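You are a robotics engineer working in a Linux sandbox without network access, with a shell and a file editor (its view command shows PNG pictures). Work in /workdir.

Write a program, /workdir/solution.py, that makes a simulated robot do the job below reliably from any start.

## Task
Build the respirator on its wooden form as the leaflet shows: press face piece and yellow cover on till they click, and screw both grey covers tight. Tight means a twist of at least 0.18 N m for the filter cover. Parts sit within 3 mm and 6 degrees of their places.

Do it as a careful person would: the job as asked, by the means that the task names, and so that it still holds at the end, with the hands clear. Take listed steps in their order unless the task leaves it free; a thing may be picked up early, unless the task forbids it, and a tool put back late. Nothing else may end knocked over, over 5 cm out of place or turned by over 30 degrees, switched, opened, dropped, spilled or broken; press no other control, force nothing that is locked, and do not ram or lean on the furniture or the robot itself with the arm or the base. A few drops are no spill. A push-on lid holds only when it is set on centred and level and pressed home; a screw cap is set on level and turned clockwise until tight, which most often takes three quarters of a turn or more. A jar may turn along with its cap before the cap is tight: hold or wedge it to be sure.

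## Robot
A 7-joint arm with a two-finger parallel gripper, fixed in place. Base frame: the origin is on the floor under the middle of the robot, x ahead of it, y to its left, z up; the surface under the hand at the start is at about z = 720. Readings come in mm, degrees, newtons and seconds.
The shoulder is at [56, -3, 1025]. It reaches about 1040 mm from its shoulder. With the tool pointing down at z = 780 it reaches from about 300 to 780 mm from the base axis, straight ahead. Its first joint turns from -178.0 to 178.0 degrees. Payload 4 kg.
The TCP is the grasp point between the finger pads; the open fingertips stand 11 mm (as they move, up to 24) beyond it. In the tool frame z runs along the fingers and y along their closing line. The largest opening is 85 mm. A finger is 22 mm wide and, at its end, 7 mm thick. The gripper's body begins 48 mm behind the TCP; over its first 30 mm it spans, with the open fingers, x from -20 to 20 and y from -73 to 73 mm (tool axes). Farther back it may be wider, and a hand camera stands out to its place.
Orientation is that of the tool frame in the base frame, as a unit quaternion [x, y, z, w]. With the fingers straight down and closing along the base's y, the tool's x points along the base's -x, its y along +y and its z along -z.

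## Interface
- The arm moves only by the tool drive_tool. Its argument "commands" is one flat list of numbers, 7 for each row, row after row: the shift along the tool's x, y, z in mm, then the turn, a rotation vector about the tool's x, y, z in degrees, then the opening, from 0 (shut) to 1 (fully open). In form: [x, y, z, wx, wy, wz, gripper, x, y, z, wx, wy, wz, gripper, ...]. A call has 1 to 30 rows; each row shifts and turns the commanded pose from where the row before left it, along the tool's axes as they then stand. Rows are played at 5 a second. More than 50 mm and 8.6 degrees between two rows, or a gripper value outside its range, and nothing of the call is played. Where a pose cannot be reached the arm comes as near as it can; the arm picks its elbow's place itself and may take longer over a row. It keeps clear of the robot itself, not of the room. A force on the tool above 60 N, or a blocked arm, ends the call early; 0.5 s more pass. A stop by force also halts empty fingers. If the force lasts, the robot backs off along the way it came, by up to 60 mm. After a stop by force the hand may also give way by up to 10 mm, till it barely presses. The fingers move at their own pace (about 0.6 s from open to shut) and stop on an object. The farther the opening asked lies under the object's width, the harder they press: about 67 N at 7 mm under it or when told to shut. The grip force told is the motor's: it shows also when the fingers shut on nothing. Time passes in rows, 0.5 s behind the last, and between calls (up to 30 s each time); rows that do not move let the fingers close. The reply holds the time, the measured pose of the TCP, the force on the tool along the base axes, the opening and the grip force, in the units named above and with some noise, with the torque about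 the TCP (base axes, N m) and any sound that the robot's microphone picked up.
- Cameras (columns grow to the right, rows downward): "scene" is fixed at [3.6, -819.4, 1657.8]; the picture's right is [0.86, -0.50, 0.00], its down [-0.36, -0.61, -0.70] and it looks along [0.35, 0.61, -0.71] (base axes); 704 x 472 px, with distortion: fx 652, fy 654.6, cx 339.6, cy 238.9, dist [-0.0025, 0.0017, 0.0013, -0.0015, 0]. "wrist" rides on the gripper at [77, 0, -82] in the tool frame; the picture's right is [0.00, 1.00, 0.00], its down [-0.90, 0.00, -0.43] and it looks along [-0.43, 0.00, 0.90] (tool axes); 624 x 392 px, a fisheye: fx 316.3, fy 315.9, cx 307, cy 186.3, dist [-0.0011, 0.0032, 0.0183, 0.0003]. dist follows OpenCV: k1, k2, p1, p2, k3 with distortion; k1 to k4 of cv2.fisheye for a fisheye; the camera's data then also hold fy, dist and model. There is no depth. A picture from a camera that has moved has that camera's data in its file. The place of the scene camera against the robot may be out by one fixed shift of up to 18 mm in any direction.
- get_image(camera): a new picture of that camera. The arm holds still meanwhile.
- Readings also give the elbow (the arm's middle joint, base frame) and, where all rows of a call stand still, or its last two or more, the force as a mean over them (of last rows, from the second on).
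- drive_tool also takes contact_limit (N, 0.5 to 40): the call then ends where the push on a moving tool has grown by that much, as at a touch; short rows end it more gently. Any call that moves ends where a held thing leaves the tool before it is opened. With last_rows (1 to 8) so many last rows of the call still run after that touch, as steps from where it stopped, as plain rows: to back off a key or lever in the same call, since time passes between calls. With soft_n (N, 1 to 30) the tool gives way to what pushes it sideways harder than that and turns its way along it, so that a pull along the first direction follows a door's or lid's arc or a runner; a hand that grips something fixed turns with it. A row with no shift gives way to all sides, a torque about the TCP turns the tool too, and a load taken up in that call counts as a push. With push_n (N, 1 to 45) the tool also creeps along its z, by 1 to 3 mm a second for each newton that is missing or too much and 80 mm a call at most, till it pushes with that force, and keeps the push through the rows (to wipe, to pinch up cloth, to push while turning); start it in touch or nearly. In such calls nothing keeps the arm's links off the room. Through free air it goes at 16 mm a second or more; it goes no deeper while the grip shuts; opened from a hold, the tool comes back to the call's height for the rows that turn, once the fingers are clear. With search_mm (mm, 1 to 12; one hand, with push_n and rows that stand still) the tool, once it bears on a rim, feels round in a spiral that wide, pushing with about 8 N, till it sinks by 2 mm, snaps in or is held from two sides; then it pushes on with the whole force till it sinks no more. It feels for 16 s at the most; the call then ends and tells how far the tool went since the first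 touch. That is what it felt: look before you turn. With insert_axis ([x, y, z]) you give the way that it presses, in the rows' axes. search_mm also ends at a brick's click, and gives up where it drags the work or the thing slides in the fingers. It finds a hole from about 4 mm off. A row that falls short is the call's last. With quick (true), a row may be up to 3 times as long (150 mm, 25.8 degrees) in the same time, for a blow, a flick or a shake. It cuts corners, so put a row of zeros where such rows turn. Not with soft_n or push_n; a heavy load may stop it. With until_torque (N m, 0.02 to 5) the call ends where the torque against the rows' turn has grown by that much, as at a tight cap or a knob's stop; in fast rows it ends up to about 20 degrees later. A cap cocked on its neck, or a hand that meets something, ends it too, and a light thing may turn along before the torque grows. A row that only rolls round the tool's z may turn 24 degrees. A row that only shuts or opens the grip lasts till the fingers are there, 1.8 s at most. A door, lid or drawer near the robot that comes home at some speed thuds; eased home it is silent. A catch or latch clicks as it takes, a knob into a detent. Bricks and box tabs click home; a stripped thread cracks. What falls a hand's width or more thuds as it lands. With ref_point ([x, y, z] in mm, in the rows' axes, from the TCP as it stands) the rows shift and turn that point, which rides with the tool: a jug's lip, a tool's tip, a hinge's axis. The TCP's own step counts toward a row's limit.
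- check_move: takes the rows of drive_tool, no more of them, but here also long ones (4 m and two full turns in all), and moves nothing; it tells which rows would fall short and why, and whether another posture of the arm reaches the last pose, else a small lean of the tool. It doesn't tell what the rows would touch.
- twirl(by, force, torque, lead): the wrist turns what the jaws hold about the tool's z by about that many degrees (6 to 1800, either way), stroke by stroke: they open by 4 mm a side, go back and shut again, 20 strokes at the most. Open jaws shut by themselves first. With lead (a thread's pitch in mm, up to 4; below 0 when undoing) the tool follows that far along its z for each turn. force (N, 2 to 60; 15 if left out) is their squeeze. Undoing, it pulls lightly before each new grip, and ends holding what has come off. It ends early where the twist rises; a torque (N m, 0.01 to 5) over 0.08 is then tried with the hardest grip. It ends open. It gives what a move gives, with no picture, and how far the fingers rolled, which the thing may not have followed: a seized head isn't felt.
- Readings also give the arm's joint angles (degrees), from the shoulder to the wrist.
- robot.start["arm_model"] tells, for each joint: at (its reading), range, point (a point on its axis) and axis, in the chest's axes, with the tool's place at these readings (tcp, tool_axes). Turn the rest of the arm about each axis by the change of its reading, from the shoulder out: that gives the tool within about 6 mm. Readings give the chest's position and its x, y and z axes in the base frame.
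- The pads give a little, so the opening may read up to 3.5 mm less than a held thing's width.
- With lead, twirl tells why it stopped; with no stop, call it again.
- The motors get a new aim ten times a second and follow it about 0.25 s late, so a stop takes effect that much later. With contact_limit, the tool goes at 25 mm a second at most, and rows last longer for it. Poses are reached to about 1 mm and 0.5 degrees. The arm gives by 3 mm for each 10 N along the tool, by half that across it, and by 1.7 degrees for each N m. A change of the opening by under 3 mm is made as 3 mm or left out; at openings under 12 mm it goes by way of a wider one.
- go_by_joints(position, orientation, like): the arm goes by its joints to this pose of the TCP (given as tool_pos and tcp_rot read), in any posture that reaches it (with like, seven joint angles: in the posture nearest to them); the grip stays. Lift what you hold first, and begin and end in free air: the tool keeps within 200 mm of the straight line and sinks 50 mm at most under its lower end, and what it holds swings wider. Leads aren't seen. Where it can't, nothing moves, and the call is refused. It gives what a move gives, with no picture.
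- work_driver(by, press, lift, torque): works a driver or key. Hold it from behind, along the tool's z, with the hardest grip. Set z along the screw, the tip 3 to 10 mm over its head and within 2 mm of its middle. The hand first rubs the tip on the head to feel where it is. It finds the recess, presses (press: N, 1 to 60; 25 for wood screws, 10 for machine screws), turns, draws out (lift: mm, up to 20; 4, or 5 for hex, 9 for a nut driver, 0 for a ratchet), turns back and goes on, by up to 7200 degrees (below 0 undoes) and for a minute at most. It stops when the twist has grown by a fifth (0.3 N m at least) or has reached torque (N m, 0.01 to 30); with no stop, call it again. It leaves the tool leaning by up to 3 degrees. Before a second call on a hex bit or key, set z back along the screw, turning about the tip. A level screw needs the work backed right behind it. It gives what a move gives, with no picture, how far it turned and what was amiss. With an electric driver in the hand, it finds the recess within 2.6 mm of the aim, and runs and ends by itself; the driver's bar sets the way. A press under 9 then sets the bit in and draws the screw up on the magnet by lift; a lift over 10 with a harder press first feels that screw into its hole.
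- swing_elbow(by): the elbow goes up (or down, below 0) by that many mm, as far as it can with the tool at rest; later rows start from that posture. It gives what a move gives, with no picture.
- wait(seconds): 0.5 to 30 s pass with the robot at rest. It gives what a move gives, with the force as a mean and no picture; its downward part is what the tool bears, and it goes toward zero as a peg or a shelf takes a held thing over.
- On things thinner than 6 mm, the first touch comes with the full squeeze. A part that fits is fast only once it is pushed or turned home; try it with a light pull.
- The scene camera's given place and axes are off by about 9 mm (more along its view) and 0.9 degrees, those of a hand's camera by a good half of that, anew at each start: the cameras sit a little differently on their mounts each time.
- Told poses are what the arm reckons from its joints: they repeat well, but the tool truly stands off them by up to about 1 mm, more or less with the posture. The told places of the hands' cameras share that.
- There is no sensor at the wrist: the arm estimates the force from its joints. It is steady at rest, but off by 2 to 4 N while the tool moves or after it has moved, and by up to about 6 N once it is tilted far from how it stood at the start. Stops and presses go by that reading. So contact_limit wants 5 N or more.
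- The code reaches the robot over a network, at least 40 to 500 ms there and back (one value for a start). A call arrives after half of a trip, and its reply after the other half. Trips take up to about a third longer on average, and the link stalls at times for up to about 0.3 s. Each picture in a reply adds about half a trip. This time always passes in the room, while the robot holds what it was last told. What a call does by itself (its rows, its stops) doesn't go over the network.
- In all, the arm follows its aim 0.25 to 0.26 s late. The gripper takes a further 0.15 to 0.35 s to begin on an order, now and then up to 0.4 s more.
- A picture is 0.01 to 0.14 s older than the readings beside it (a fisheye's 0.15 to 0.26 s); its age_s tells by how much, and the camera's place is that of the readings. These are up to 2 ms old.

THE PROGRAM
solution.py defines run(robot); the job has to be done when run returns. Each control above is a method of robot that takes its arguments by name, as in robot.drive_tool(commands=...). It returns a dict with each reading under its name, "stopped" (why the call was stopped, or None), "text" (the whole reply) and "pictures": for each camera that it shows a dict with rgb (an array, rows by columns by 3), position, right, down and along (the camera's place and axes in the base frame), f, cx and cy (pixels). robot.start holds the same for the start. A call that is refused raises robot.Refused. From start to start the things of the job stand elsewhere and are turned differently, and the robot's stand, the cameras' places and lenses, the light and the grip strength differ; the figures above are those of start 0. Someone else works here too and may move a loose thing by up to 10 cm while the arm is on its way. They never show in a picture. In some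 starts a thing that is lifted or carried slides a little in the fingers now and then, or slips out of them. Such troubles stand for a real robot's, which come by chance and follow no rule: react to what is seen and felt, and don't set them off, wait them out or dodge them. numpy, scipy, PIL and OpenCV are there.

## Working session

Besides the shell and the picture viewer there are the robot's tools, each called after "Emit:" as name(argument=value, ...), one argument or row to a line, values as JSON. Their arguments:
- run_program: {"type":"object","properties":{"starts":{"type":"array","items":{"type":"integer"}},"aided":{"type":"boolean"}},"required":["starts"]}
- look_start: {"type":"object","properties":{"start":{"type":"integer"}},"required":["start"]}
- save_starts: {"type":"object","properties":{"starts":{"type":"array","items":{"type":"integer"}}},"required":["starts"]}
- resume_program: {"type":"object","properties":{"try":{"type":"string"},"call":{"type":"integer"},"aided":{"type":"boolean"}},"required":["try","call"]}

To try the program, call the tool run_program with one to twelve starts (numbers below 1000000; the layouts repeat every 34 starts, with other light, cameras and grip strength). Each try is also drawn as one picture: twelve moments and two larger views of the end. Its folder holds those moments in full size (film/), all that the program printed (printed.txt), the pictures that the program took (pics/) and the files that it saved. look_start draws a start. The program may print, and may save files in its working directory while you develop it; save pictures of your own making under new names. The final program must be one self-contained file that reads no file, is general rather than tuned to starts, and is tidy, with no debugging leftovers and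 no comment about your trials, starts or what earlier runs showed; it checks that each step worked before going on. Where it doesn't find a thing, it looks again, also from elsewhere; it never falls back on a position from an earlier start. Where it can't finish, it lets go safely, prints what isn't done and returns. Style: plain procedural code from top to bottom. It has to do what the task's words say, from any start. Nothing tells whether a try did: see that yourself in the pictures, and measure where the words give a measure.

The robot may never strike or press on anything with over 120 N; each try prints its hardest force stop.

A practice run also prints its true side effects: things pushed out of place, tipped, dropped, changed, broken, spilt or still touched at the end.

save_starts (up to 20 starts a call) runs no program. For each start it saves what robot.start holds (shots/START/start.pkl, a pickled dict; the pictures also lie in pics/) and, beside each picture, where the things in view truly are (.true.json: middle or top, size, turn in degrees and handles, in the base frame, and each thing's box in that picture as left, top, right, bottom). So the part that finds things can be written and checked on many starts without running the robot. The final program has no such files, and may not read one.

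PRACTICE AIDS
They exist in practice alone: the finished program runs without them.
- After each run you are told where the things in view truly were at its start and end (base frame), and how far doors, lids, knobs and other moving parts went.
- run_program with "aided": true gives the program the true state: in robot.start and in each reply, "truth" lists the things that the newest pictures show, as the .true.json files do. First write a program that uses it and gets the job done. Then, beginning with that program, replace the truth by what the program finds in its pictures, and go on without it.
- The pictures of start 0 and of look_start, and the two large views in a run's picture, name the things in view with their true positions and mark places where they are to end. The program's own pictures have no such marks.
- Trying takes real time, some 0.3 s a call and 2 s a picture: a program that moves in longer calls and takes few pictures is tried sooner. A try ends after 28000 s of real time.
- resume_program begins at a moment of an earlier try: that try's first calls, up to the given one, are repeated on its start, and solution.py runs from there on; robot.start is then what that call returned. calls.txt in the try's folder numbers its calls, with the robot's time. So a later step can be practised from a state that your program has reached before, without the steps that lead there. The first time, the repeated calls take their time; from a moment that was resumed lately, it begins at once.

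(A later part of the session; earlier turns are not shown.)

Emit:
run_program(
  starts=[74,75,76,77,78,79,80,81,82,83,84,85],
  aided=true,
)

```text
start 74: the program ran to its end; ended at 727 s after 395 calls; force stops 0; side effects: none; picture: runs/046_start74/film.png
truly, at the start (base frame, mm): valve disc middle [439.0, 440.0, 729.0], turned -8.0 degrees; valve disc middle [466.0, 383.0, 729.0], turned 139.0 degrees; valve disc middle [582.0, 67.0, 729.0], turned -4.0 degrees; pleated filter middle [662.0, -14.0, 731.0], turned -35.0 degrees; pleated filter middle [729.0, 219.0, 731.0], turned 16.0 degrees; respirator face piece middle [273.0, 382.0, 751.0], turned -147.0 degrees; filter cover middle [477.0, 52.0, 732.0], turned -29.0 degrees; filter cover middle [790.0, 97.0, 732.0], turned 128.0 degrees; outlet cover middle [392.0, 294.0, 731.0], turned 4.0 degrees
truly, at the end (base frame, mm): valve disc middle [502.0, 220.0, 788.0], turned -13.0 degrees; pleated filter middle [569.0, 225.0, 794.0], turned 11.0 degrees; pleated filter middle [508.0, 287.0, 794.0], turned 42.0 degrees; respirator face piece middle [537.0, 254.0, 764.0], turned -45.0 degrees; filter cover middle [508.0, 287.0, 796.0], turned 1.0 degrees; filter cover middle [570.0, 225.0, 796.0], turned 168.0 degrees; outlet cover middle [502.0, 219.0, 790.0], turned 36.0 degrees; respirator leaflet middle [731.0, 455.0, 853.0], turned -46.0 degrees; glove pack middle [771.0, -49.0, 739.0], turned 44.0 degrees
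truly, parts that move: brown carton left top flap turns from 90 (shut) to 0 (open) degrees: 0 at the start, 0 to 0 on the way, 0 at the end; brown carton left wall turns from 90 (shut) to 0 (open) degrees: 2 at the start, 2 to 2 on the way, 2 at the end; brown carton left bottom flap turns from 90 (shut) to 0 (open) degrees: 0 at the start, 0 to 0 on the way, 0 at the end; brown carton front top flap turns from 90 (shut) to 0 (open) degrees: 0 at the start, 0 to 0 on the way, 0 at the end
Beginning again with the face piece: the held thing left the tool.
The respirator is built.
mount [-4.7 -1.   4.9 -0.8 -0.3 -0.7] form [536.9 255.1  45.1]

start 75: the program ran to its end; ended at 717 s after 430 calls; force stops 0; side effects: none; picture: runs/046_start75/film.png
truly, at the start (base frame, mm): valve disc middle [687.0, 327.0, 729.0], turned 57.0 degrees; valve disc middle [275.0, 602.0, 729.0], turned -100.0 degrees; valve disc middle [345.0, 268.0, 729.0], turned 165.0 degrees; pleated filter middle [324.0, 193.0, 731.0], turned -65.0 degrees; pleated filter middle [592.0, 51.0, 731.0], turned 40.0 degrees; respirator face piece middle [271.0, 370.0, 751.0], turned -41.0 degrees; filter cover middle [815.0, 174.0, 732.0], turned 127.0 degrees; filter cover middle [658.0, 158.0, 732.0], turned -135.0 degrees; outlet cover middle [744.0, 230.0, 731.0], turned -104.0 degrees; respirator leaflet middle [711.0, 513.0, 853.0], turned -43.0 degrees
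truly, at the end (base frame, mm): valve disc middle [467.0, 255.0, 788.0], turned -127.0 degrees; pleated filter middle [473.0, 323.0, 794.0], turned -57.0 degrees; pleated filter middle [535.0, 260.0, 794.0], turned 79.0 degrees; respirator face piece middle [501.0, 289.0, 764.0], turned -46.0 degrees; filter cover middle [534.0, 260.0, 796.0], turned 101.0 degrees; filter cover middle [473.0, 323.0, 796.0], turned -115.0 degrees; outlet cover middle [466.0, 255.0, 790.0], turned -112.0 degrees; respirator leaflet middle [711.0, 513.0, 853.0], turned -43.0 degrees; glove pack middle [735.0, -14.0, 739.0], turned 44.0 degrees
truly, parts that move: brown carton left top flap turns from 90 (shut) to 0 (open) degrees: 0 at the start, 0 to 0 on the way, 0 at the end; brown carton left wall turns from 90 (shut) to 0 (open) degrees: 2 at the start, 2 to 2 on the way, 2 at the end; brown carton front top flap turns from 90 (shut) to 0 (open) degrees: 0 at the start, 0 to 0 on the way, 0 at the end
Beginning again with the valve disc: the valve disc slipped out of the fingers.
The respirator is built.
mount [ 4.4  2.9 -9.3 -0.  -0.2 -0.2] form [501.2 290.3  45. ]

start 76: the program ran to its end; ended at 544 s after 304 calls; force stops 0; side effects: none; picture: runs/046_start76/film.png
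truly, at the start (base frame, mm): valve disc middle [395.0, 328.0, 729.0], turned 10.0 degrees; valve disc middle [470.0, 424.0, 729.0], turned -139.0 degrees; valve disc middle [442.0, 506.0, 729.0], turned 25.0 degrees; pleated filter middle [679.0, 128.0, 731.0], turned 10.0 degrees; pleated filter middle [582.0, 51.0, 731.0], turned 102.0 degrees; respirator face piece middle [305.0, 415.0, 751.0], turned 150.0 degrees; filter cover middle [383.0, 241.0, 732.0], turned -128.0 degrees; filter cover middle [457.0, 66.0, 732.0], turned 89.0 degrees; outlet cover middle [725.0, 67.0, 731.0], turned -70.0 degrees
truly, at the end (base frame, mm): valve disc middle [502.0, 219.0, 788.0], turned 14.0 degrees; pleated filter middle [508.0, 287.0, 794.0], turned 53.0 degrees; pleated filter middle [569.0, 225.0, 794.0], turned 141.0 degrees; respirator face piece middle [537.0, 254.0, 764.0], turned -45.0 degrees; filter cover middle [508.0, 287.0, 796.0], turned -129.0 degrees; filter cover middle [570.0, 225.0, 796.0], turned 117.0 degrees; outlet cover middle [502.0, 219.0, 790.0], turned -33.0 degrees; respirator leaflet middle [788.0, 394.0, 853.0], turned -51.0 degrees; glove pack middle [771.0, -49.0, 739.0], turned 44.0 degrees
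truly, parts that move: brown carton left bottom flap turns from 90 (shut) to 0 (open) degrees: 0 at the start, 0 to 0 on the way, 0 at the end; brown carton front bottom flap turns from 90 (shut) to 0 (open) degrees: 0 at the start, 0 to 0 on the way, 0 at the end
The respirator is built.
mount [-4.4  2.8  0.5 -0.2  0.   0.1] form [536.5 254.9  44.8]

start 77: the program ran to its end; ended at 600 s after 351 calls; force stops 0; side effects: none; picture: runs/046_start77/film.png
truly, at the start (base frame, mm): valve disc middle [573.0, 66.0, 729.0], turned 47.0 degrees; valve disc middle [652.0, 178.0, 729.0], turned 46.0 degrees; valve disc middle [612.0, -320.0, 729.0], turned -106.0 degrees; pleated filter middle [309.0, -75.0, 731.0], turned 111.0 degrees; pleated filter middle [325.0, -446.0, 731.0], turned -9.0 degrees; respirator face piece middle [376.0, 93.0, 751.0], turned 39.0 degrees; filter cover middle [417.0, -376.0, 732.0], turned -39.0 degrees; filter cover middle [351.0, -227.0, 732.0], turned -106.0 degrees; outlet cover middle [601.0, -441.0, 731.0], turned -135.0 degrees
truly, at the end (base frame, mm): valve disc middle [460.0, -149.0, 788.0], turned 31.0 degrees; pleated filter middle [512.0, -107.0, 794.0], turned 127.0 degrees; pleated filter middle [512.0, -194.0, 794.0], turned 49.0 degrees; respirator face piece middle [509.0, -150.0, 764.0], turned -91.0 degrees; filter cover middle [511.0, -194.0, 796.0], turned -2.0 degrees; filter cover middle [513.0, -106.0, 796.0], turned -77.0 degrees; outlet cover middle [460.0, -149.0, 790.0], turned -97.0 degrees; respirator leaflet middle [797.0, -222.0, 853.0], turned -88.0 degrees; glove pack middle [460.0, -530.0, 739.0], turned -1.0 degrees
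truly, parts that move: brown carton left wall turns from 90 (shut) to 0 (open) degrees: 2 at the start, 2 to 2 on the way, 2 at the end; brown carton left top flap turns from 90 (shut) to 0 (open) degrees: 0 at the start, 0 to 0 on the way, 0 at the end; brown carton front top flap turns from 90 (shut) to 0 (open) degrees: 0 at the start, 0 to 0 on the way, 0 at the end; brown carton left bottom flap turns from 90 (shut) to 0 (open) degrees: 0 at the start, 0 to 0 on the way, 0 at the end
Beginning again with the face piece: the face piece has moved in the fingers.
The respirator is built.
mount [ 3.3 -1.2 -2.9 -0.  -0.6  0.3] form [ 510.2 -150.9   -0.2]

start 78: the program ran to its end; ended at 583 s after 346 calls; force stops 0; side effects: none; picture: runs/046_start78/film.png
truly, at the start (base frame, mm): valve disc middle [376.0, 379.0, 729.0], turned -56.0 degrees; valve disc middle [392.0, 587.0, 729.0], turned -127.0 degrees; valve disc middle [402.0, 226.0, 729.0], turned 133.0 degrees; pleated filter middle [790.0, 199.0, 731.0], turned -157.0 degrees; pleated filter middle [629.0, 144.0, 731.0], turned -135.0 degrees; respirator face piece middle [259.0, 312.0, 751.0], turned 44.0 degrees; filter cover middle [462.0, 500.0, 732.0], turned 36.0 degrees; filter cover middle [476.0, 59.0, 732.0], turned -108.0 degrees; outlet cover middle [698.0, 182.0, 731.0], turned 111.0 degrees; glove pack middle [735.0, -14.0, 739.0], turned 44.0 degrees; thermometer box middle [806.0, -85.0, 740.0], turned 46.0 degrees
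truly, at the end (base frame, mm): valve disc middle [467.0, 255.0, 788.0], turned -141.0 degrees; pleated filter middle [534.0, 260.0, 794.0], turned -115.0 degrees; pleated filter middle [473.0, 323.0, 794.0], turned -104.0 degrees; respirator face piece middle [501.0, 289.0, 764.0], turned -45.0 degrees; filter cover middle [472.0, 323.0, 796.0], turned 22.0 degrees; filter cover middle [534.0, 260.0, 796.0], turned -85.0 degrees; outlet cover middle [467.0, 255.0, 790.0], turned 140.0 degrees; respirator leaflet middle [672.0, 513.0, 853.0], turned -45.0 degrees; glove pack middle [735.0, -14.0, 739.0], turned 44.0 degrees
truly, parts that move: brown carton left top flap turns from 90 (shut) to 0 (open) degrees: 0 at the start, 0 to 0 on the way, 0 at the end; brown carton left wall turns from 90 (shut) to 0 (open) degrees: 2 at the start, 2 to 2 on the way, 2 at the end; brown carton front top flap turns from 90 (shut) to 0 (open) degrees: 0 at the start, 0 to 0 on the way, 0 at the end; brown carton left bottom flap turns from 90 (shut) to 0 (open) degrees: 0 at the start, 0 to 0 on the way, 0 at the end
Beginning again with the filter: the held thing left the tool.
The respirator is built.
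mount [ 3.9 -1.7 -0.2 -0.4 -0.   0.5] form [502.3 292.1  45. ]

start 79: the program ran to its end; ended at 503 s after 297 calls; force stops 0; side effects: none; picture: runs/046_start79/film.png
truly, at the start (base frame, mm): valve disc middle [593.0, 228.0, 729.0], turned -54.0 degrees; valve disc middle [647.0, -130.0, 729.0], turned -171.0 degrees; valve disc middle [655.0, 55.0, 729.0], turned 162.0 degrees; pleated filter middle [643.0, -350.0, 731.0], turned -139.0 degrees; pleated filter middle [324.0, -243.0, 731.0], turned -25.0 degrees; respirator face piece middle [407.0, 105.0, 751.0], turned -91.0 degrees; filter cover middle [483.0, -273.0, 732.0], turned 48.0 degrees; filter cover middle [342.0, -347.0, 732.0], turned 173.0 degrees; outlet cover middle [322.0, -29.0, 731.0], turned -26.0 degrees; glove pack middle [460.0, -480.0, 739.0], turned -1.0 degrees; respirator leaflet middle [812.0, -22.0, 853.0], turned -87.0 degrees; thermometer box middle [460.0, -580.0, 740.0], turned 1.0 degrees
truly, at the end (base frame, mm): valve disc middle [460.0, -99.0, 788.0], turned -77.0 degrees; pleated filter middle [512.0, -144.0, 794.0], turned -108.0 degrees; pleated filter middle [513.0, -56.0, 794.0], turned 17.0 degrees; respirator face piece middle [509.0, -100.0, 764.0], turned -91.0 degrees; filter cover middle [512.0, -56.0, 796.0], turned 94.0 degrees; filter cover middle [511.0, -144.0, 796.0], turned -145.0 degrees; outlet cover middle [460.0, -100.0, 790.0], turned -20.0 degrees; respirator leaflet middle [812.0, -22.0, 853.0], turned -87.0 degrees; glove pack middle [460.0, -480.0, 739.0], turned -1.0 degrees
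truly, parts that move: brown carton left top flap turns from 90 (shut) to 0 (open) degrees: 0 at the start, 0 to 0 on the way, 0 at the end; brown carton left wall turns from 90 (shut) to 0 (open) degrees: 2 at the start, 2 to 2 on the way, 2 at the end; brown carton front top flap turns from 90 (shut) to 0 (open) degrees: 0 at the start, 0 to 0 on the way, 0 at the end
The respirator is built.
mount [ 2.4  0.1  6.6 -0.4 -0.2 -0.1] form [ 509.7 -100.3  360. ]

start 80: the program ran to its end; ended at 612 s after 305 calls; force stops 0; side effects: none; picture: runs/046_start80/film.png
truly, at the start (base frame, mm): valve disc middle [377.0, 488.0, 729.0], turned 146.0 degrees; valve disc middle [517.0, 461.0, 729.0], turned -44.0 degrees; valve disc middle [276.0, 282.0, 729.0], turned 93.0 degrees; pleated filter middle [418.0, 97.0, 731.0], turned -134.0 degrees; pleated filter middle [579.0, 291.0, 731.0], turned -46.0 degrees; respirator face piece middle [248.0, 460.0, 751.0], turned -42.0 degrees; filter cover middle [662.0, 192.0, 732.0], turned -8.0 degrees; filter cover middle [351.0, 210.0, 732.0], turned 69.0 degrees; outlet cover middle [474.0, 176.0, 731.0], turned -179.0 degrees; glove pack middle [665.0, 57.0, 739.0], turned 44.0 degrees; thermometer box middle [735.0, -14.0, 740.0], turned 46.0 degrees; brown carton left bottom flap middle [780.0, -203.0, 728.0], turned to 0.0 degrees (shut 90.0, open 0.0); brown carton left wall middle [838.0, -145.0, 728.0], turned to 2.0 degrees (shut 90.0, open 0.0); brown carton front bottom flap middle [802.0, -231.0, 722.0], turned to 0.0 degrees (shut 90.0, open 0.0)
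truly, at the end (base frame, mm): valve disc middle [396.0, 325.0, 788.0], turned 85.0 degrees; pleated filter middle [464.0, 332.0, 794.0], turned -104.0 degrees; pleated filter middle [402.0, 393.0, 794.0], turned -31.0 degrees; respirator face piece middle [430.0, 360.0, 764.0], turned -45.0 degrees; filter cover middle [464.0, 331.0, 796.0], turned 11.0 degrees; filter cover middle [401.0, 393.0, 796.0], turned 66.0 degrees; outlet cover middle [396.0, 325.0, 790.0], turned -159.0 degrees; respirator leaflet middle [679.0, 520.0, 853.0], turned -38.0 degrees; glove pack middle [665.0, 57.0, 739.0], turned 44.0 degrees
truly, parts that move: brown carton left bottom flap turns from 90 (shut) to 0 (open) degrees: 0 at the start, 0 to 0 on the way, 0 at the end; brown carton left wall turns from 90 (shut) to 0 (open) degrees: 2 at the start, 2 to 2 on the way, 2 at the end; brown carton front bottom flap turns from 90 (shut) to 0 (open) degrees: 0 at the start, 0 to 0 on the way, 0 at the end; brown carton left top flap turns from 90 (shut) to 0 (open) degrees: 0 at the start, 0 to 0 on the way, 0 at the end; brown carton front top flap turns from 90 (shut) to 0 (open) degrees: 0 at the start, 0 to 0 on the way, 0 at the end
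The respirator is built.
mount [-0.7  0.3 -3.6 -0.7 -0.8  0.3] form [431.8 360.5  44.9]

start 81: the program ran to its end; ended at 584 s after 308 calls; force stops 0; side effects: none; picture: runs/046_start81/film.png
truly, at the start (base frame, mm): valve disc middle [373.0, 529.0, 729.0], turned 73.0 degrees; valve disc middle [500.0, 497.0, 729.0], turned 125.0 degrees; valve disc middle [425.0, 249.0, 729.0], turned 13.0 degrees; pleated filter middle [535.0, 141.0, 731.0], turned -74.0 degrees; pleated filter middle [687.0, 345.0, 731.0], turned -19.0 degrees; respirator face piece middle [334.0, 366.0, 751.0], turned -26.0 degrees; filter cover middle [708.0, 209.0, 732.0], turned -108.0 degrees; filter cover middle [670.0, 69.0, 732.0], turned -149.0 degrees; outlet cover middle [614.0, 410.0, 731.0], turned -61.0 degrees
truly, at the end (base frame, mm): valve disc middle [502.0, 290.0, 788.0], turned 58.0 degrees; pleated filter middle [570.0, 296.0, 794.0], turned -46.0 degrees; pleated filter middle [508.0, 358.0, 794.0], turned -73.0 degrees; respirator face piece middle [536.0, 325.0, 764.0], turned -45.0 degrees; filter cover middle [508.0, 358.0, 796.0], turned -89.0 degrees; filter cover middle [570.0, 296.0, 796.0], turned -121.0 degrees; outlet cover middle [502.0, 290.0, 790.0], turned -52.0 degrees; respirator leaflet middle [762.0, 476.0, 853.0], turned -45.0 degrees; glove pack middle [771.0, 21.0, 739.0], turned 44.0 degrees
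truly, parts that move: brown carton front bottom flap turns from 90 (shut) to 0 (open) degrees: 0 at the start, 0 to 0 on the way, 0 at the end
The respirator is built.
mount [-1.7 -2.4 -1.2  0.2 -0.   0.1] form [537.3 325.3  45.1]

start 82: the program ran to its end; ended at 551 s after 327 calls; force stops 0; side effects: none; picture: runs/046_start82/film.png
truly, at the start (base frame, mm): valve disc middle [392.0, 513.0, 729.0], turned -166.0 degrees; valve disc middle [638.0, 445.0, 729.0], turned 47.0 degrees; valve disc middle [397.0, 258.0, 729.0], turned -133.0 degrees; pleated filter middle [599.0, 147.0, 731.0], turned -3.0 degrees; pleated filter middle [406.0, 184.0, 731.0], turned 131.0 degrees; respirator face piece middle [282.0, 414.0, 751.0], turned 107.0 degrees; filter cover middle [689.0, 227.0, 732.0], turned 140.0 degrees; filter cover middle [673.0, 392.0, 732.0], turned 52.0 degrees; outlet cover middle [573.0, 33.0, 731.0], turned 106.0 degrees
truly, at the end (base frame, mm): valve disc middle [466.0, 326.0, 788.0], turned -176.0 degrees; pleated filter middle [534.0, 331.0, 794.0], turned 26.0 degrees; pleated filter middle [473.0, 394.0, 794.0], turned 148.0 degrees; respirator face piece middle [501.0, 360.0, 764.0], turned -45.0 degrees; filter cover middle [534.0, 331.0, 796.0], turned 156.0 degrees; filter cover middle [472.0, 393.0, 796.0], turned 65.0 degrees; outlet cover middle [466.0, 326.0, 790.0], turned 147.0 degrees; respirator leaflet middle [636.0, 641.0, 853.0], turned -44.0 degrees; glove pack middle [735.0, 57.0, 739.0], turned 44.0 degrees
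truly, parts that move: brown carton left wall turns from 90 (shut) to 0 (open) degrees: 2 at the start, 2 to 2 on the way, 2 at the end; brown carton left bottom flap turns from 90 (shut) to 0 (open) degrees: 0 at the start, 0 to 0 on the way, 0 at the end; brown carton front bottom flap turns from 90 (shut) to 0 (open) degrees: 0 at the start, 0 to 0 on the way, 0 at the end
The respirator is built.
mount [-1.6  5.4 -6.7 -0.  -0.5 -0.6] form [501.3 360.7  45.1]

start 83: the program ran to its end; ended at 525 s after 317 calls; force stops 0; side effects: none; picture: runs/046_start83/film.png
truly, at the start (base frame, mm): valve disc middle [186.0, 622.0, 729.0], turned -109.0 degrees; valve disc middle [485.0, 683.0, 729.0], turned -45.0 degrees; valve disc middle [361.0, 533.0, 729.0], turned -26.0 degrees; pleated filter middle [498.0, 234.0, 731.0], turned -81.0 degrees; pleated filter middle [425.0, 157.0, 731.0], turned 172.0 degrees; respirator face piece middle [224.0, 487.0, 751.0], turned -41.0 degrees; filter cover middle [598.0, 170.0, 732.0], turned 175.0 degrees; filter cover middle [335.0, 288.0, 732.0], turned -46.0 degrees; outlet cover middle [609.0, 343.0, 731.0], turned 17.0 degrees
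truly, at the end (base frame, mm): valve disc middle [431.0, 361.0, 788.0], turned -142.0 degrees; pleated filter middle [438.0, 429.0, 794.0], turned -65.0 degrees; pleated filter middle [499.0, 366.0, 794.0], turned -167.0 degrees; respirator face piece middle [466.0, 395.0, 764.0], turned -46.0 degrees; filter cover middle [499.0, 366.0, 796.0], turned -170.0 degrees; filter cover middle [437.0, 429.0, 796.0], turned -57.0 degrees; outlet cover middle [431.0, 361.0, 790.0], turned 31.0 degrees; respirator leaflet middle [722.0, 567.0, 853.0], turned -41.0 degrees; glove pack middle [700.0, 92.0, 739.0], turned 44.0 degrees
truly, parts that move: brown carton left wall turns from 90 (shut) to 0 (open) degrees: 2 at the start, 2 to 2 on the way, 2 at the end; brown carton left bottom flap turns from 90 (shut) to 0 (open) degrees: 0 at the start, 0 to 0 on the way, 0 at the end; brown carton front bottom flap turns from 90 (shut) to 0 (open) degrees: 0 at the start, 0 to 0 on the way, 0 at the end
The respirator is built.
mount [ 0.9 -0.  -6.4 -0.1  0.1  0.4] form [466.7 396.2  44.9]

start 84: the program ran to its end; ended at 928 s after 479 calls; force stops 0; side effects: none; picture: runs/046_start84/film.png
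truly, at the start (base frame, mm): valve disc middle [427.0, -36.0, 729.0], turned 166.0 degrees; valve disc middle [644.0, -188.0, 729.0], turned -37.0 degrees; valve disc middle [519.0, -301.0, 729.0], turned -39.0 degrees; pleated filter middle [361.0, -192.0, 731.0], turned 141.0 degrees; pleated filter middle [406.0, -424.0, 731.0], turned -116.0 degrees; respirator face piece middle [470.0, 116.0, 751.0], turned 60.0 degrees; filter cover middle [610.0, -290.0, 732.0], turned 115.0 degrees; filter cover middle [335.0, -293.0, 732.0], turned -119.0 degrees; outlet cover middle [435.0, -339.0, 731.0], turned 53.0 degrees; glove pack middle [460.0, -530.0, 739.0], turned -1.0 degrees; respirator leaflet middle [799.0, -70.0, 853.0], turned -91.0 degrees; thermometer box middle [460.0, -630.0, 740.0], turned 1.0 degrees
truly, at the end (base frame, mm): valve disc middle [460.0, -150.0, 788.0], turned 14.0 degrees; pleated filter middle [512.0, -106.0, 794.0], turned 173.0 degrees; pleated filter middle [512.0, -194.0, 794.0], turned -65.0 degrees; respirator face piece middle [509.0, -150.0, 764.0], turned -90.0 degrees; filter cover middle [512.0, -106.0, 796.0], turned 132.0 degrees; filter cover middle [512.0, -194.0, 796.0], turned -83.0 degrees; outlet cover middle [460.0, -150.0, 790.0], turned 81.0 degrees; respirator leaflet middle [799.0, -70.0, 853.0], turned -91.0 degrees; glove pack middle [460.0, -530.0, 739.0], turned -1.0 degrees
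truly, parts that move: brown carton left top flap turns from 90 (shut) to 0 (open) degrees: 0 at the start, 0 to 0 on the way, 0 at the end; brown carton left wall turns from 90 (shut) to 0 (open) degrees: 2 at the start, 2 to 2 on the way, 2 at the end; brown carton front top flap turns from 90 (shut) to 0 (open) degrees: 0 at the start, 0 to 0 on the way, 0 at the end; brown carton left bottom flap turns from 90 (shut) to 0 (open) degrees: 0 at the start, 0 to 0 on the way, 0 at the end; brown carton front bottom flap turns from 90 (shut) to 0 (open) degrees: 0 at the start, 0 to 0 on the way, 0 at the end
Beginning again with the face piece: the face piece did not sink into its place.
Beginning again with the face piece: the face piece did not sink into its place.
Beginning again with the yellow cover: the yellow cover has moved in the fingers.
Beginning again with the yellow cover: the yellow cover is not where it was seen.
The respirator is built.
mount [ 4.  -1.1 -4.1 -0.5  0.2  0.1] form [ 510.4 -150.2   -0. ]

start 85: the program ran to its end; ended at 539 s after 312 calls; force stops 0; side effects: none; picture: runs/046_start85/film.png
truly, at the start (base frame, mm): valve disc middle [427.0, 228.0, 729.0], turned 76.0 degrees; valve disc middle [401.0, 577.0, 729.0], turned -7.0 degrees; valve disc middle [416.0, 309.0, 729.0], turned 174.0 degrees; pleated filter middle [622.0, 177.0, 731.0], turned -133.0 degrees; pleated filter middle [579.0, 112.0, 731.0], turned 74.0 degrees; respirator face piece middle [286.0, 495.0, 751.0], turned 16.0 degrees; filter cover middle [527.0, 544.0, 732.0], turned 165.0 degrees; filter cover middle [729.0, 216.0, 732.0], turned -107.0 degrees; outlet cover middle [493.0, 128.0, 731.0], turned 152.0 degrees
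truly, at the end (base frame, mm): valve disc middle [537.0, 326.0, 788.0], turned -23.0 degrees; pleated filter middle [543.0, 394.0, 794.0], turned -106.0 degrees; pleated filter middle [604.0, 331.0, 794.0], turned 106.0 degrees; respirator face piece middle [572.0, 360.0, 764.0], turned -46.0 degrees; filter cover middle [543.0, 394.0, 796.0], turned 150.0 degrees; filter cover middle [605.0, 331.0, 796.0], turned -90.0 degrees; outlet cover middle [537.0, 326.0, 790.0], turned 172.0 degrees; respirator leaflet middle [797.0, 542.0, 853.0], turned -50.0 degrees; glove pack middle [806.0, 57.0, 739.0], turned 44.0 degrees
The respirator is built.
mount [ 1.9 -2.2 -1.5 -0.4  0.3 -0.1] form [572.6 360.2  44.9]
```

```bash
cd /workdir; cat > dev/P <<'E'
#!/bin/bash
cd /workdir; grep -l "| pop\|crack" runs/$1_*/log.txt; for d in runs/$1_*; do echo -n "${d:9}: "; grep -h "probe\|touch\|lower " $d/log.txt | awk '/probe/{printf "."} /touch/{if($NF>1) printf "t%s ",$NF} /lower/{printf "%s%s ",substr($3,2,1),($NF=="True")?"":"FALSE"}'; echo " exam $(grep -c EXAMINE $d/log.txt) none $(grep -c 'got None' $d/log.txt)"; done; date
E
chmod +x dev/P; dev/P 046
```

```text
start74: .f .v .v .v .f .f .g .g .t3.0 .y  exam 2 none 0
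start75: .f .v .v .v .f .f .g .g .y  exam 3 none 0
start76: .f .t1.3 .v .t1.9 .v .v .f .f .g .g .y  exam 0 none 0
start77: .f .t1.4 .v .t2.0 .v .v .f .f .g .g .y  exam 1 none 0
start78: .f .v .v .v .f ..t1.3 f .g .g .y  exam 1 none 0
start79: .f .v .v .v .f .f .g .g .y  exam 0 none 0
start80: .f .v .v .v .f .f .g .g .y  exam 0 none 0
start81: .f .v .v .v .f .f .g .g .y  exam 0 none 0
start82: .f .t1.3 .v .v .v .f .f .g .g .y  exam 0 none 0
start83: .f .v .t1.4 .v .v .f .f .g .g .y  exam 0 none 0
start84: .t5.3 .t6.1 .t5.3 .t5.2 fFALSE .t2.0 .t1.9 .t2.1 .t2.1 fFALSE .f .v .v .v .f .f .g .g .y  exam 4 none 0
start85: .f .v .v .v .f .f .g .g .y  exam 0 none 0
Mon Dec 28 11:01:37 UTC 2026
```

```bash
cd /workdir; grep -v "plan_grip\|   found" runs/046_start84/log.txt | awk '/parts/{f=1} /build \[face/{f=0} f' | cut -c1-170 | grep -v "touch\|suspects\|how_it\|free_spot"; grep -v "plan_grip\|probe" runs/046_start84/log.txt | awk '/build \[grey cover,1/{f=1} f' | cut -c1-170 | head -32
```

```text
  53.9 parts {'face piece': 1, 'valve disc': 3, 'filter': 2, 'grey cover': 2, 'yellow cover': 1} [265.2 540.1 565. ]
  73.0 approach [face piece,[468. 117.2 720. 149.4 0. 0. ]] -> [467.9 117.3 720. 149.6 0. 0. ]
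  79.9 grip [face piece,[467.9 117.3 720. 149.6 0. 0. ],[467.9 117.3 794.5],329.60,43.30] -> None
  79.9    width face piece 43.7 47.9
  89.7    held truth [510.0, -150.0, 813.0] 0 [781.0, 845.0] believed [ 512.3 -151.   782.1   -0.2   -0.5   -0.2]
  89.7    fit face piece view [15] d [ 1.4 -0.1  0.6  0.4  0.   0.1] q 0.89
  89.7 check_hold [{}] -> 1.48
  94.8    probe face piece -0.20 -0.10 [ 0.4 -0.1] [2.0, -0.5, 1.2]
  98.8    reply [ 511.9 -149.8  813.7] F [0.6, 0.5, 1.7] Tz 0.03 w 43.7 | in row 16: the force on the tool changed by as much as was asked | None []
 103.9    probe face piece 0.10 -0.00 [0.6 0.4] [-0.1, -0.6, 0.7]
 107.4    reply [ 511.4 -149.9  814.5] F [-0.8, 1.7, 1.3] Tz 0.02 w 43.7 | in row 14: the force on the tool changed by as much as was asked | None []
 112.4    probe face piece -0.40 0.10 [ 0.7 -0. ] [0.8, -1.3, 0.3]
 116.2    reply [ 512.1 -150.2  813.7] F [0.1, -1.2, 3.1] Tz 0.07 w 43.7 | in row 15: the force on the tool changed by as much as was asked | None []
 121.4    probe face piece 0.00 0.00 [ 0.5 -0. ] [0.5, 0.7, 1.9]
 125.4    reply [ 511.9 -149.5  813.6] F [0.6, -1.6, 2.4] Tz 0.05 w 43.7 | in row 16: the force on the tool changed by as much as was asked | None []
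 125.4 lower [face piece,None] -> False
 136.8    reply [ 551.3 -409.4  799.4] F [1.7, 1.8, -0.1] Tz 0.03 w 43.7 | in row 15: the force on the tool changed by as much as was asked | None []
 140.0 set_down [0.00] -> [ 551.6 -410.2 720. -39.4 0. 0. ]
 172.5 EXAMINE face piece 20 guess [ 550.4 -408.6  712. ] got (array([ 550.8, -408.6,  751.8]), 'tilt 0') truth ([548.0, -407.0, 751.0], 0)
 172.5 recover [face piece] -> [ 551. -408.8 720. -39.8 0. 0. ]
 193.2 approach [face piece,[ 551. -408.8 720. -39.8 0. 0. ]] -> [ 550.5 -409. 720. 320.5 0. 0. ]
 199.9 grip [face piece,[ 550.5 -409. 720. 320.5 0. 0. ],[ 550.5 -409. 794.5],500.45,43.30] -> None
 199.9    width face piece 43.3 47.5
 206.8    held truth [509.0, -149.0, 813.0] 0 [782.0, 845.0] believed [ 512.2 -149.2  782.2    0.3    0.2    0.3]
 206.8    fit face piece view [25] d [-0.6 -0.  -0.  -0.1 -0.   0.7] q 0.84
 206.8 check_hold [{}] -> 0.69
 211.9    probe face piece -0.10 0.20 [-0.2  0.4] [-0.7, 1.0, 0.4]
 216.0    reply [ 512.6 -150.1  811.5] F [0.0, 0.9, 3.2] Tz -0.01 w 43.7 | in row 16: the force on the tool changed by as much as was asked | None []
 221.1    probe face piece -0.50 0.60 [-0.3 -0.1] [0.6, -2.0, 0.6]
 225.2    reply [ 512.4 -150.3  811.4] F [0.7, 1.6, 1.9] Tz 0.01 w 43.7 | in row 16: the force on the tool changed by as much as was asked | None []
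 230.5    probe face piece -0.10 0.30 [-0.4  0.1] [0.9, 0.1, 2.7]
 234.8    reply [ 512.6 -150.5  811.6] F [-1.5, -0.5, 3.2] Tz 0.04 w 43.7 | in row 17: the force on the tool changed by as much as was asked | None []
 240.1    probe face piece -0.30 -0.20 [-0.4 -0. ] [1.4, 0.5, 1.8]
 244.3    reply [ 512.7 -149.8  811.6] F [-0.6, -1.1, 3.8] Tz -0.02 w 43.7 | in row 17: the force on the tool changed by as much as was asked | None []
 244.3 lower [face piece,None] -> False
 255.4    reply [626.2  15.  797.4] F [0.0, -0.8, 3.6] Tz 0.11 w 43.7 | in row 15: the force on the tool changed by as much as was asked | None []
 258.9 set_down [0.00] -> [625.6 14.5 720. 1.6 0. 0. ]
 291.6 EXAMINE face piece 30 guess [626.3  15.5 712. ] got (array([626.4,  14.9, 751.6]), 'tilt 0') truth ([623.0, 15.0, 751.0], 0)
 291.6 recover [face piece] -> [626.5 14.9 720. 1.6 0. 0. ]
 312.7 approach [face piece,[626.5 14.9 720. 1.6 0. 0. ]] -> [626.4 14.3 720. 1.7 0. 0. ]
 319.2 grip [face piece,[626.4 14.3 720. 1.7 0. 0. ],[626.4 14.3 794.5],181.72,43.30] -> None
 319.2    width face piece 43.7 47.6
 325.4    held truth [508.0, -150.0, 813.0] 0 [782.0, 844.0] believed [ 511.7 -150.3  781.6   -0.1   -0.     0.1]
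 325.4    fit face piece view [35] d [-0.1 -0.2  0.3  0.3 -0.   0.4] q 0.87
 325.4 check_hold [{}] -> 0.41
 330.5    probe face piece 0.10 -0.00 [-0.1  0.1] [-0.2, 0.7, 1.1]
 334.7 lower [face piece,None] -> True
 337.7    reply [ 512.8 -150.2  808.9] F [-2.7, 0.2, 20.8] Tz 0.13 w 43.7 |  | None []
 340.6    reply [ 512.9 -150.3  808.7] F [-5.6, 1.3, 30.7] Tz 0.14 w 43.7 |  | None []
 343.6    reply [ 512.1 -150.3  807.5] F [-12.4, 2.4, 44.1] Tz 0.08 w 43.7 |  | snap []
 347.0 press [] -> True
 354.8    fit face piece view [36, 37] d [ 0.5 -0.4  0.2  0.   0.1  0.2] q 0.82
 354.8 inspect [face piece,None] -> [[ 512.6 -150.7 733.2 -0. 0.1 0.2],True]
 354.8    placed truth [509.0, -150.0, 764.0] 0 [733.0, 795.0]
 756.0 build [grey cover,1] -> None
 763.9    found yellow cover [73] [ 434.9 -339.7    0. ] truth [[435.0, -339.0]]
 767.0    found yellow cover [74] [ 435.6 -339.5    0. ] truth [[435.0, -339.0]]
 767.0 approach [yellow cover,[ 435.6 -337.6 720. 0. 0. 0. ]] -> [ 435.6 -339.5 720. 0. 0. 0. ]
 773.0 grip [yellow cover,[ 435.6 -339.5 720. 0. 0. 0. ],[ 435.6 -339.5 749.8],147.79,37.90] -> None
 773.0    width yellow cover 37.8 47.6
 779.9    held truth [460.0, -150.0, 841.0] 0 [830.0, 852.0] believed [ 460.5 -149.9  822.    31.8   -0.1   -0.2]
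 779.9    fit yellow cover view [75] d [-5.2 -0.3 -1.2  0.   0.   2.3] q 0.51
 779.9    fit yellow cover view [75] d [ 3.2 -0.9  0.4  0.  -0.  -3.2] q 0.62
 779.9    fit yellow cover view [75] d [-0.5 -0.8  8.6  0.  -0.  -5.7] q 0.67
 779.9    fit yellow cover view [75] d [ 0.3 -0.9  9.   0.  -0.  -5.9] q 0.62
 779.9    fit yellow cover view [75] d [ 0.8 -0.9  9.3  0.  -0.  -4. ] q 0.75
 779.9    fit yellow cover view [75] d [ 0.8 -0.8  9.2  0.  -0.  -0. ] q 0.75
 779.9    fit yellow cover view [75] d [-2.4 -0.6  2.   0.   0.   0.4] q 0.64
 779.9    fit yellow cover view [75] d [-2.6 -0.4  6.4  0.   0.   0.1] q 0.42
 779.9    fit yellow cover view [75] d [-3.1 -0.1  6.   0.   0.   0.5] q 0.53
 779.9    fit yellow cover view [75] d [-5.1  0.2  4.8  0.   0.   0.5] q 0.54
 779.9 check_hold [{}] -> 7.93
 779.9 free_spot [0.00] -> [[485.4 19.8],182.64]
 790.9    reply [485.5  19.9 743. ] F [0.5, 0.5, 3.8] Tz 0.2 w 37.8 | in row 16: the force on the tool changed by as much as was asked | None []
 790.9    touch yellow cover -59.3
 794.2 set_down [0.00] -> [485.5 19.1 720. 34.5 0. 0. ]
 812.0 suspects [[{},{},{}],yellow cover,[485.4 21.1 778.5],260] -> [[485.4 18.6 712. 0. 0. 0. ]]
 825.3 how_it_lies [[{},{},{}],yellow cover,[485.4 18.6 712. 0. 0. 0. ]] -> [[485.8 19.2 721. 0. -2. -2.2],1.10]
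 825.3 EXAMINE yellow cover 80 guess [485.4  18.6 712. ] got (array([485.4,  19.6, 732. ]), 'tilt 3') truth ([484.0, 20.0, 731.0], 0)
 825.3 recover [yellow cover] -> [485.8 19.2 720. 0. 0. 0. ]
 837.4    found yellow cover [83] [485.2  19.3   0. ] truth [[484.0, 20.0]]
 840.2    found yellow cover [84] truth [[484.0, 20.0]]
 840.2 approach [yellow cover,[485.8 19.2 720. 0. 0. 0. ]] RAISES Setback('the yellow cover is not where it was seen')
 858.2 suspects [[{},{},{}],yellow cover,[485.1 18.8 779.5],260] -> [[485.1 18.8 712. 0. 0. 0. ]]
 871.6 how_it_lies [[{},{},{}],yellow cover,[485.1 18.8 712. 0. 0. 0. ]] -> [[485.1 19.8 721. 0. 0. 0. ],1.13]
 871.6 EXAMINE yellow cover 89 guess [485.1  18.8 712. ] got (array([485.1,  19.8, 732. ]), 'tilt 0') truth ([484.0, 20.0, 731.0], 0)
```

```bash
cd /workdir; ls; ls dev src; wc -l src/*.py; cat dev/build.sh; cat dev/log.py
```

```text
dev
pics
runs
shots
solution.py
src
src_v17
src_v35
src_v37
src_v38
start0
dev:
L
P
a.jpg
all_scene.jpg
all_wrist.jpg
b.jpg
base.py
base2.py
build.sh
c.jpg
c_all.png
c_filter.png
c_grey.png
c_valve.png
c_yellow.png
cases.pkl
col.py
dl9.npy
drop.py
ds.py
edit.py
fp.py
geo1.py
geo2.py
geo3.py
geo4.py
geo5.py
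geo6.py
geo7.py
geo8.py
geo9.py
leaflets.pkl
lf.py
lf2.py
lint.py
log.py
off.py
ov.py
r1.py
res.py
res.txt
res2.py
sheet.py
show.py
sp.py
sv.py
t.png
t1.py
t10.py
t11.py
t12.py
t13.pkl
t13.py
t14.pkl
t14.py
t14_filt.pkl
t14_grey.pkl
t14_valv.pkl
t14_yell.pkl
t15.pkl
t15.py
t2.py
t3.py
t4.py
t5.py
t6.py
t7.py
t8.py
t9.py
vis.py

src:
p0_head.py
p1_arm.py
p2_cam.py
p3_fit.py
p4_survey.py
p5_find.py
p5b_lie.py
p6_take.py
p7_build.py
  130 src/p0_head.py
  124 src/p1_arm.py
  117 src/p2_cam.py
  105 src/p3_fit.py
  130 src/p4_survey.py
  120 src/p5_find.py
  183 src/p5b_lie.py
  374 src/p6_take.py
  249 src/p7_build.py
 1532 total
#!/bin/bash
cd /workdir; cat src/p0*.py src/p1*.py src/p2*.py src/p3*.py src/p4*.py src/p5_*.py src/p5b*.py src/p6*.py src/p7*.py "$@" > solution.py


# ======== dev logging
import pickle, traceback
np.set_printoptions(precision=1,suppress=True,linewidth=220)
_NAMES={"valve disc":"valve disc","filter":"pleated filter","grey cover":"filter cover","yellow cover":"outlet cover","face piece":"respirator face piece"}
_dev={'n':0,'truth':[],'log':open('log.txt','w'),'views':[]}
def _p(*a):
    print('%6.1f'%state['reply']['time_s'],*a,file=_dev['log'],flush=True)
def _fmt(x):
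    if isinstance(x,dict): return '{}'
    if isinstance(x,np.ndarray) and x.size<=6: return ' '.join(str(x).split())
    if isinstance(x,(float,np.floating)): return '%.2f'%x
    if isinstance(x,(list,tuple)): return '['+','.join(_fmt(y) for y in x[:7])+']'
    if isinstance(x,np.ndarray) and x.size>6: return 'arr'
    return str(x)
def _wrap(name):
    f=globals()[name]
    def g(*a,**k):
        try: r=f(*a,**k)
        except Exception as e:
            _p(name,_fmt(a),'RAISES',repr(e)); raise
        if name=='fit': _p('   fit',a[1],'view',[v.get('n') for v in a[0]],'d',np.round(r[0]-a[2],1),'q %.2f'%r[1]) if len(a[0])<4 and not _dev.get('quiet') else None
        else: _p(name,_fmt(a),'->',_fmt(r))
        return r
    globals()[name]=g
for _n in 'calibrate find_leaflet plan_grip approach grip check_hold set_down lower press screw twirl unscrew inspect fit build how_it_lies suspects plan_righting recover free_spot'.split():
    if _n in globals(): _wrap(_n)
_grip=grip
def grip(*a,**k):
    try: return _grip(*a,**k)
    finally: _p('   width',a[0],state['reply']['grip_width'],state['reply']['finger_force'])
_survey=take_stock
def take_stock(*a):
    _dev['quiet']=True
    try: return _survey(*a)
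    finally: _dev['quiet']=False; _p('parts',str({k:len(v) for k,v in state['parts'].items()}),state['table'])
_fp=find_parts
def find_parts(views,kind,*a):
    q=_dev.get('quiet'); _dev['quiet']=True
    try: r=_fp(views,kind,*a)
    finally: _dev['quiet']=q
    if not q: _p('   found',kind,[v['n'] for v in views],*[p[[0,1,3]] for p in r],'truth',[t['centre'][:2] for t in _dev['truth'] if t['name']==_NAMES[kind] and np.linalg.norm(np.array(t['centre'][:2])-a[0][:2])<150])
    return r
_note=note
def note(reply):
    r=_note(reply)
    if reply.get('stopped') or reply.get('heard') or abs(reply['ft_force'][2])>12 or abs(reply['ft_torque'][2])>0.36: _p('   reply',state['at'],'F',reply['ft_force'],'Tz',reply['ft_torque'][2],'w',reply['grip_width'],'|',(reply.get('stopped') or '').split(';')[0][8:],'|',reply.get('heard'),[l for l in reply['text'].splitlines() if l.startswith(('fingers','search','went','since'))])
    if 'force on the tool changed' in (reply.get('stopped') or '') and 'held' in state: _p('   touch',state['held'][0],'%.1f'%(held_pose()[2]-TABLE-LEVELS[state['held'][0]][1]))
    return r
def look(camera='wrist'):
    r=listen(state['robot'].get_image(camera=camera)); v=make_view(r['pictures'][camera]); v['n']=_dev['n']; _dev['n']+=1
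    _dev['truth']=r.get('truth',[])
    pickle.dump(dict(pic=r['pictures'][camera],hand=v['hand'],truth=_dev['truth'],st={k:state.get(k) for k in('mount','form','face','leaflet','held','sockets','parts','built','links','shoulder','table')}),open('v%03d.pkl'%v['n'],'wb'))
    if 'held' in state and _dev['truth']:
        hp=held_pose(); T=[t for t in _dev['truth'] if t['name']==_NAMES[state['held'][0]]]
        if T:
            t=min(T,key=lambda t:np.linalg.norm(np.array(t['centre'])-hp[:3])); _p('   held truth',t['centre'],t['tilt'],t['foot_top_z'],'believed',hp)
    return v
_insp=inspect
def inspect(kind,socket):
    r=_insp(kind,socket); T=[t for t in _dev['truth'] if t['name']==_NAMES[kind]]
    if T:
        t=min(T,key=lambda t:np.linalg.norm(np.array(t['centre'])-r[0][:3])); _p('   placed truth',t['centre'],t['tilt'],t['foot_top_z'])
    return r
_exam=examine
def examine(kind,guess):
    _dev['quiet']=True
    try: pose,views=_exam(kind,guess)
    finally: _dev['quiet']=False
    T=[t for n in views for t in pickle.load(open('v%03d.pkl'%n['n'],'rb'))['truth'] if t['name']==_NAMES[kind] and np.linalg.norm(np.array(t['centre'][:2])-guess[:2])<45]
    t=min(T,key=lambda t:np.linalg.norm(np.array(t['centre'][:2])-guess[:2])) if T else None
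    pickle.dump(dict(kind=kind,n=views[0]['n'],guess=guess,t=t,pose=pose),open('e%03d.pkl'%views[0]['n'],'wb'))
    half={'valve disc':9,'face piece':31}.get(kind,11)
    _p('EXAMINE',kind,views[0]['n'],'guess',guess[:3],'got',None if pose is None else (pose[:3]+half*pose_axes(pose)[:,2],'tilt %.0f'%np.linalg.norm(pose[4:])),'truth',t and (t['centre'],t['tilt']))
    return pose,views
_run=run
def run(robot):
    try: _run(robot)
    except Exception: traceback.print_exc()
    print('mount',state['mount'],'form',state['form'][[0,1,3]],)

def enters(place, rim):
    lags = []
    for height in (rim + 1.5, rim - 2.2):
        carry([*place, TABLE + height], step=2, rest=2)
        lags.append(state["at"][2] - state["aim"][2])
    _p('   probe',state['held'][0],'%.2f %.2f'%(lags[0],lags[1]-lags[0]),held_pose()[:2]-place,state['reply']['ft_force'])
    return lags[1] - lags[0] < 0.95
```

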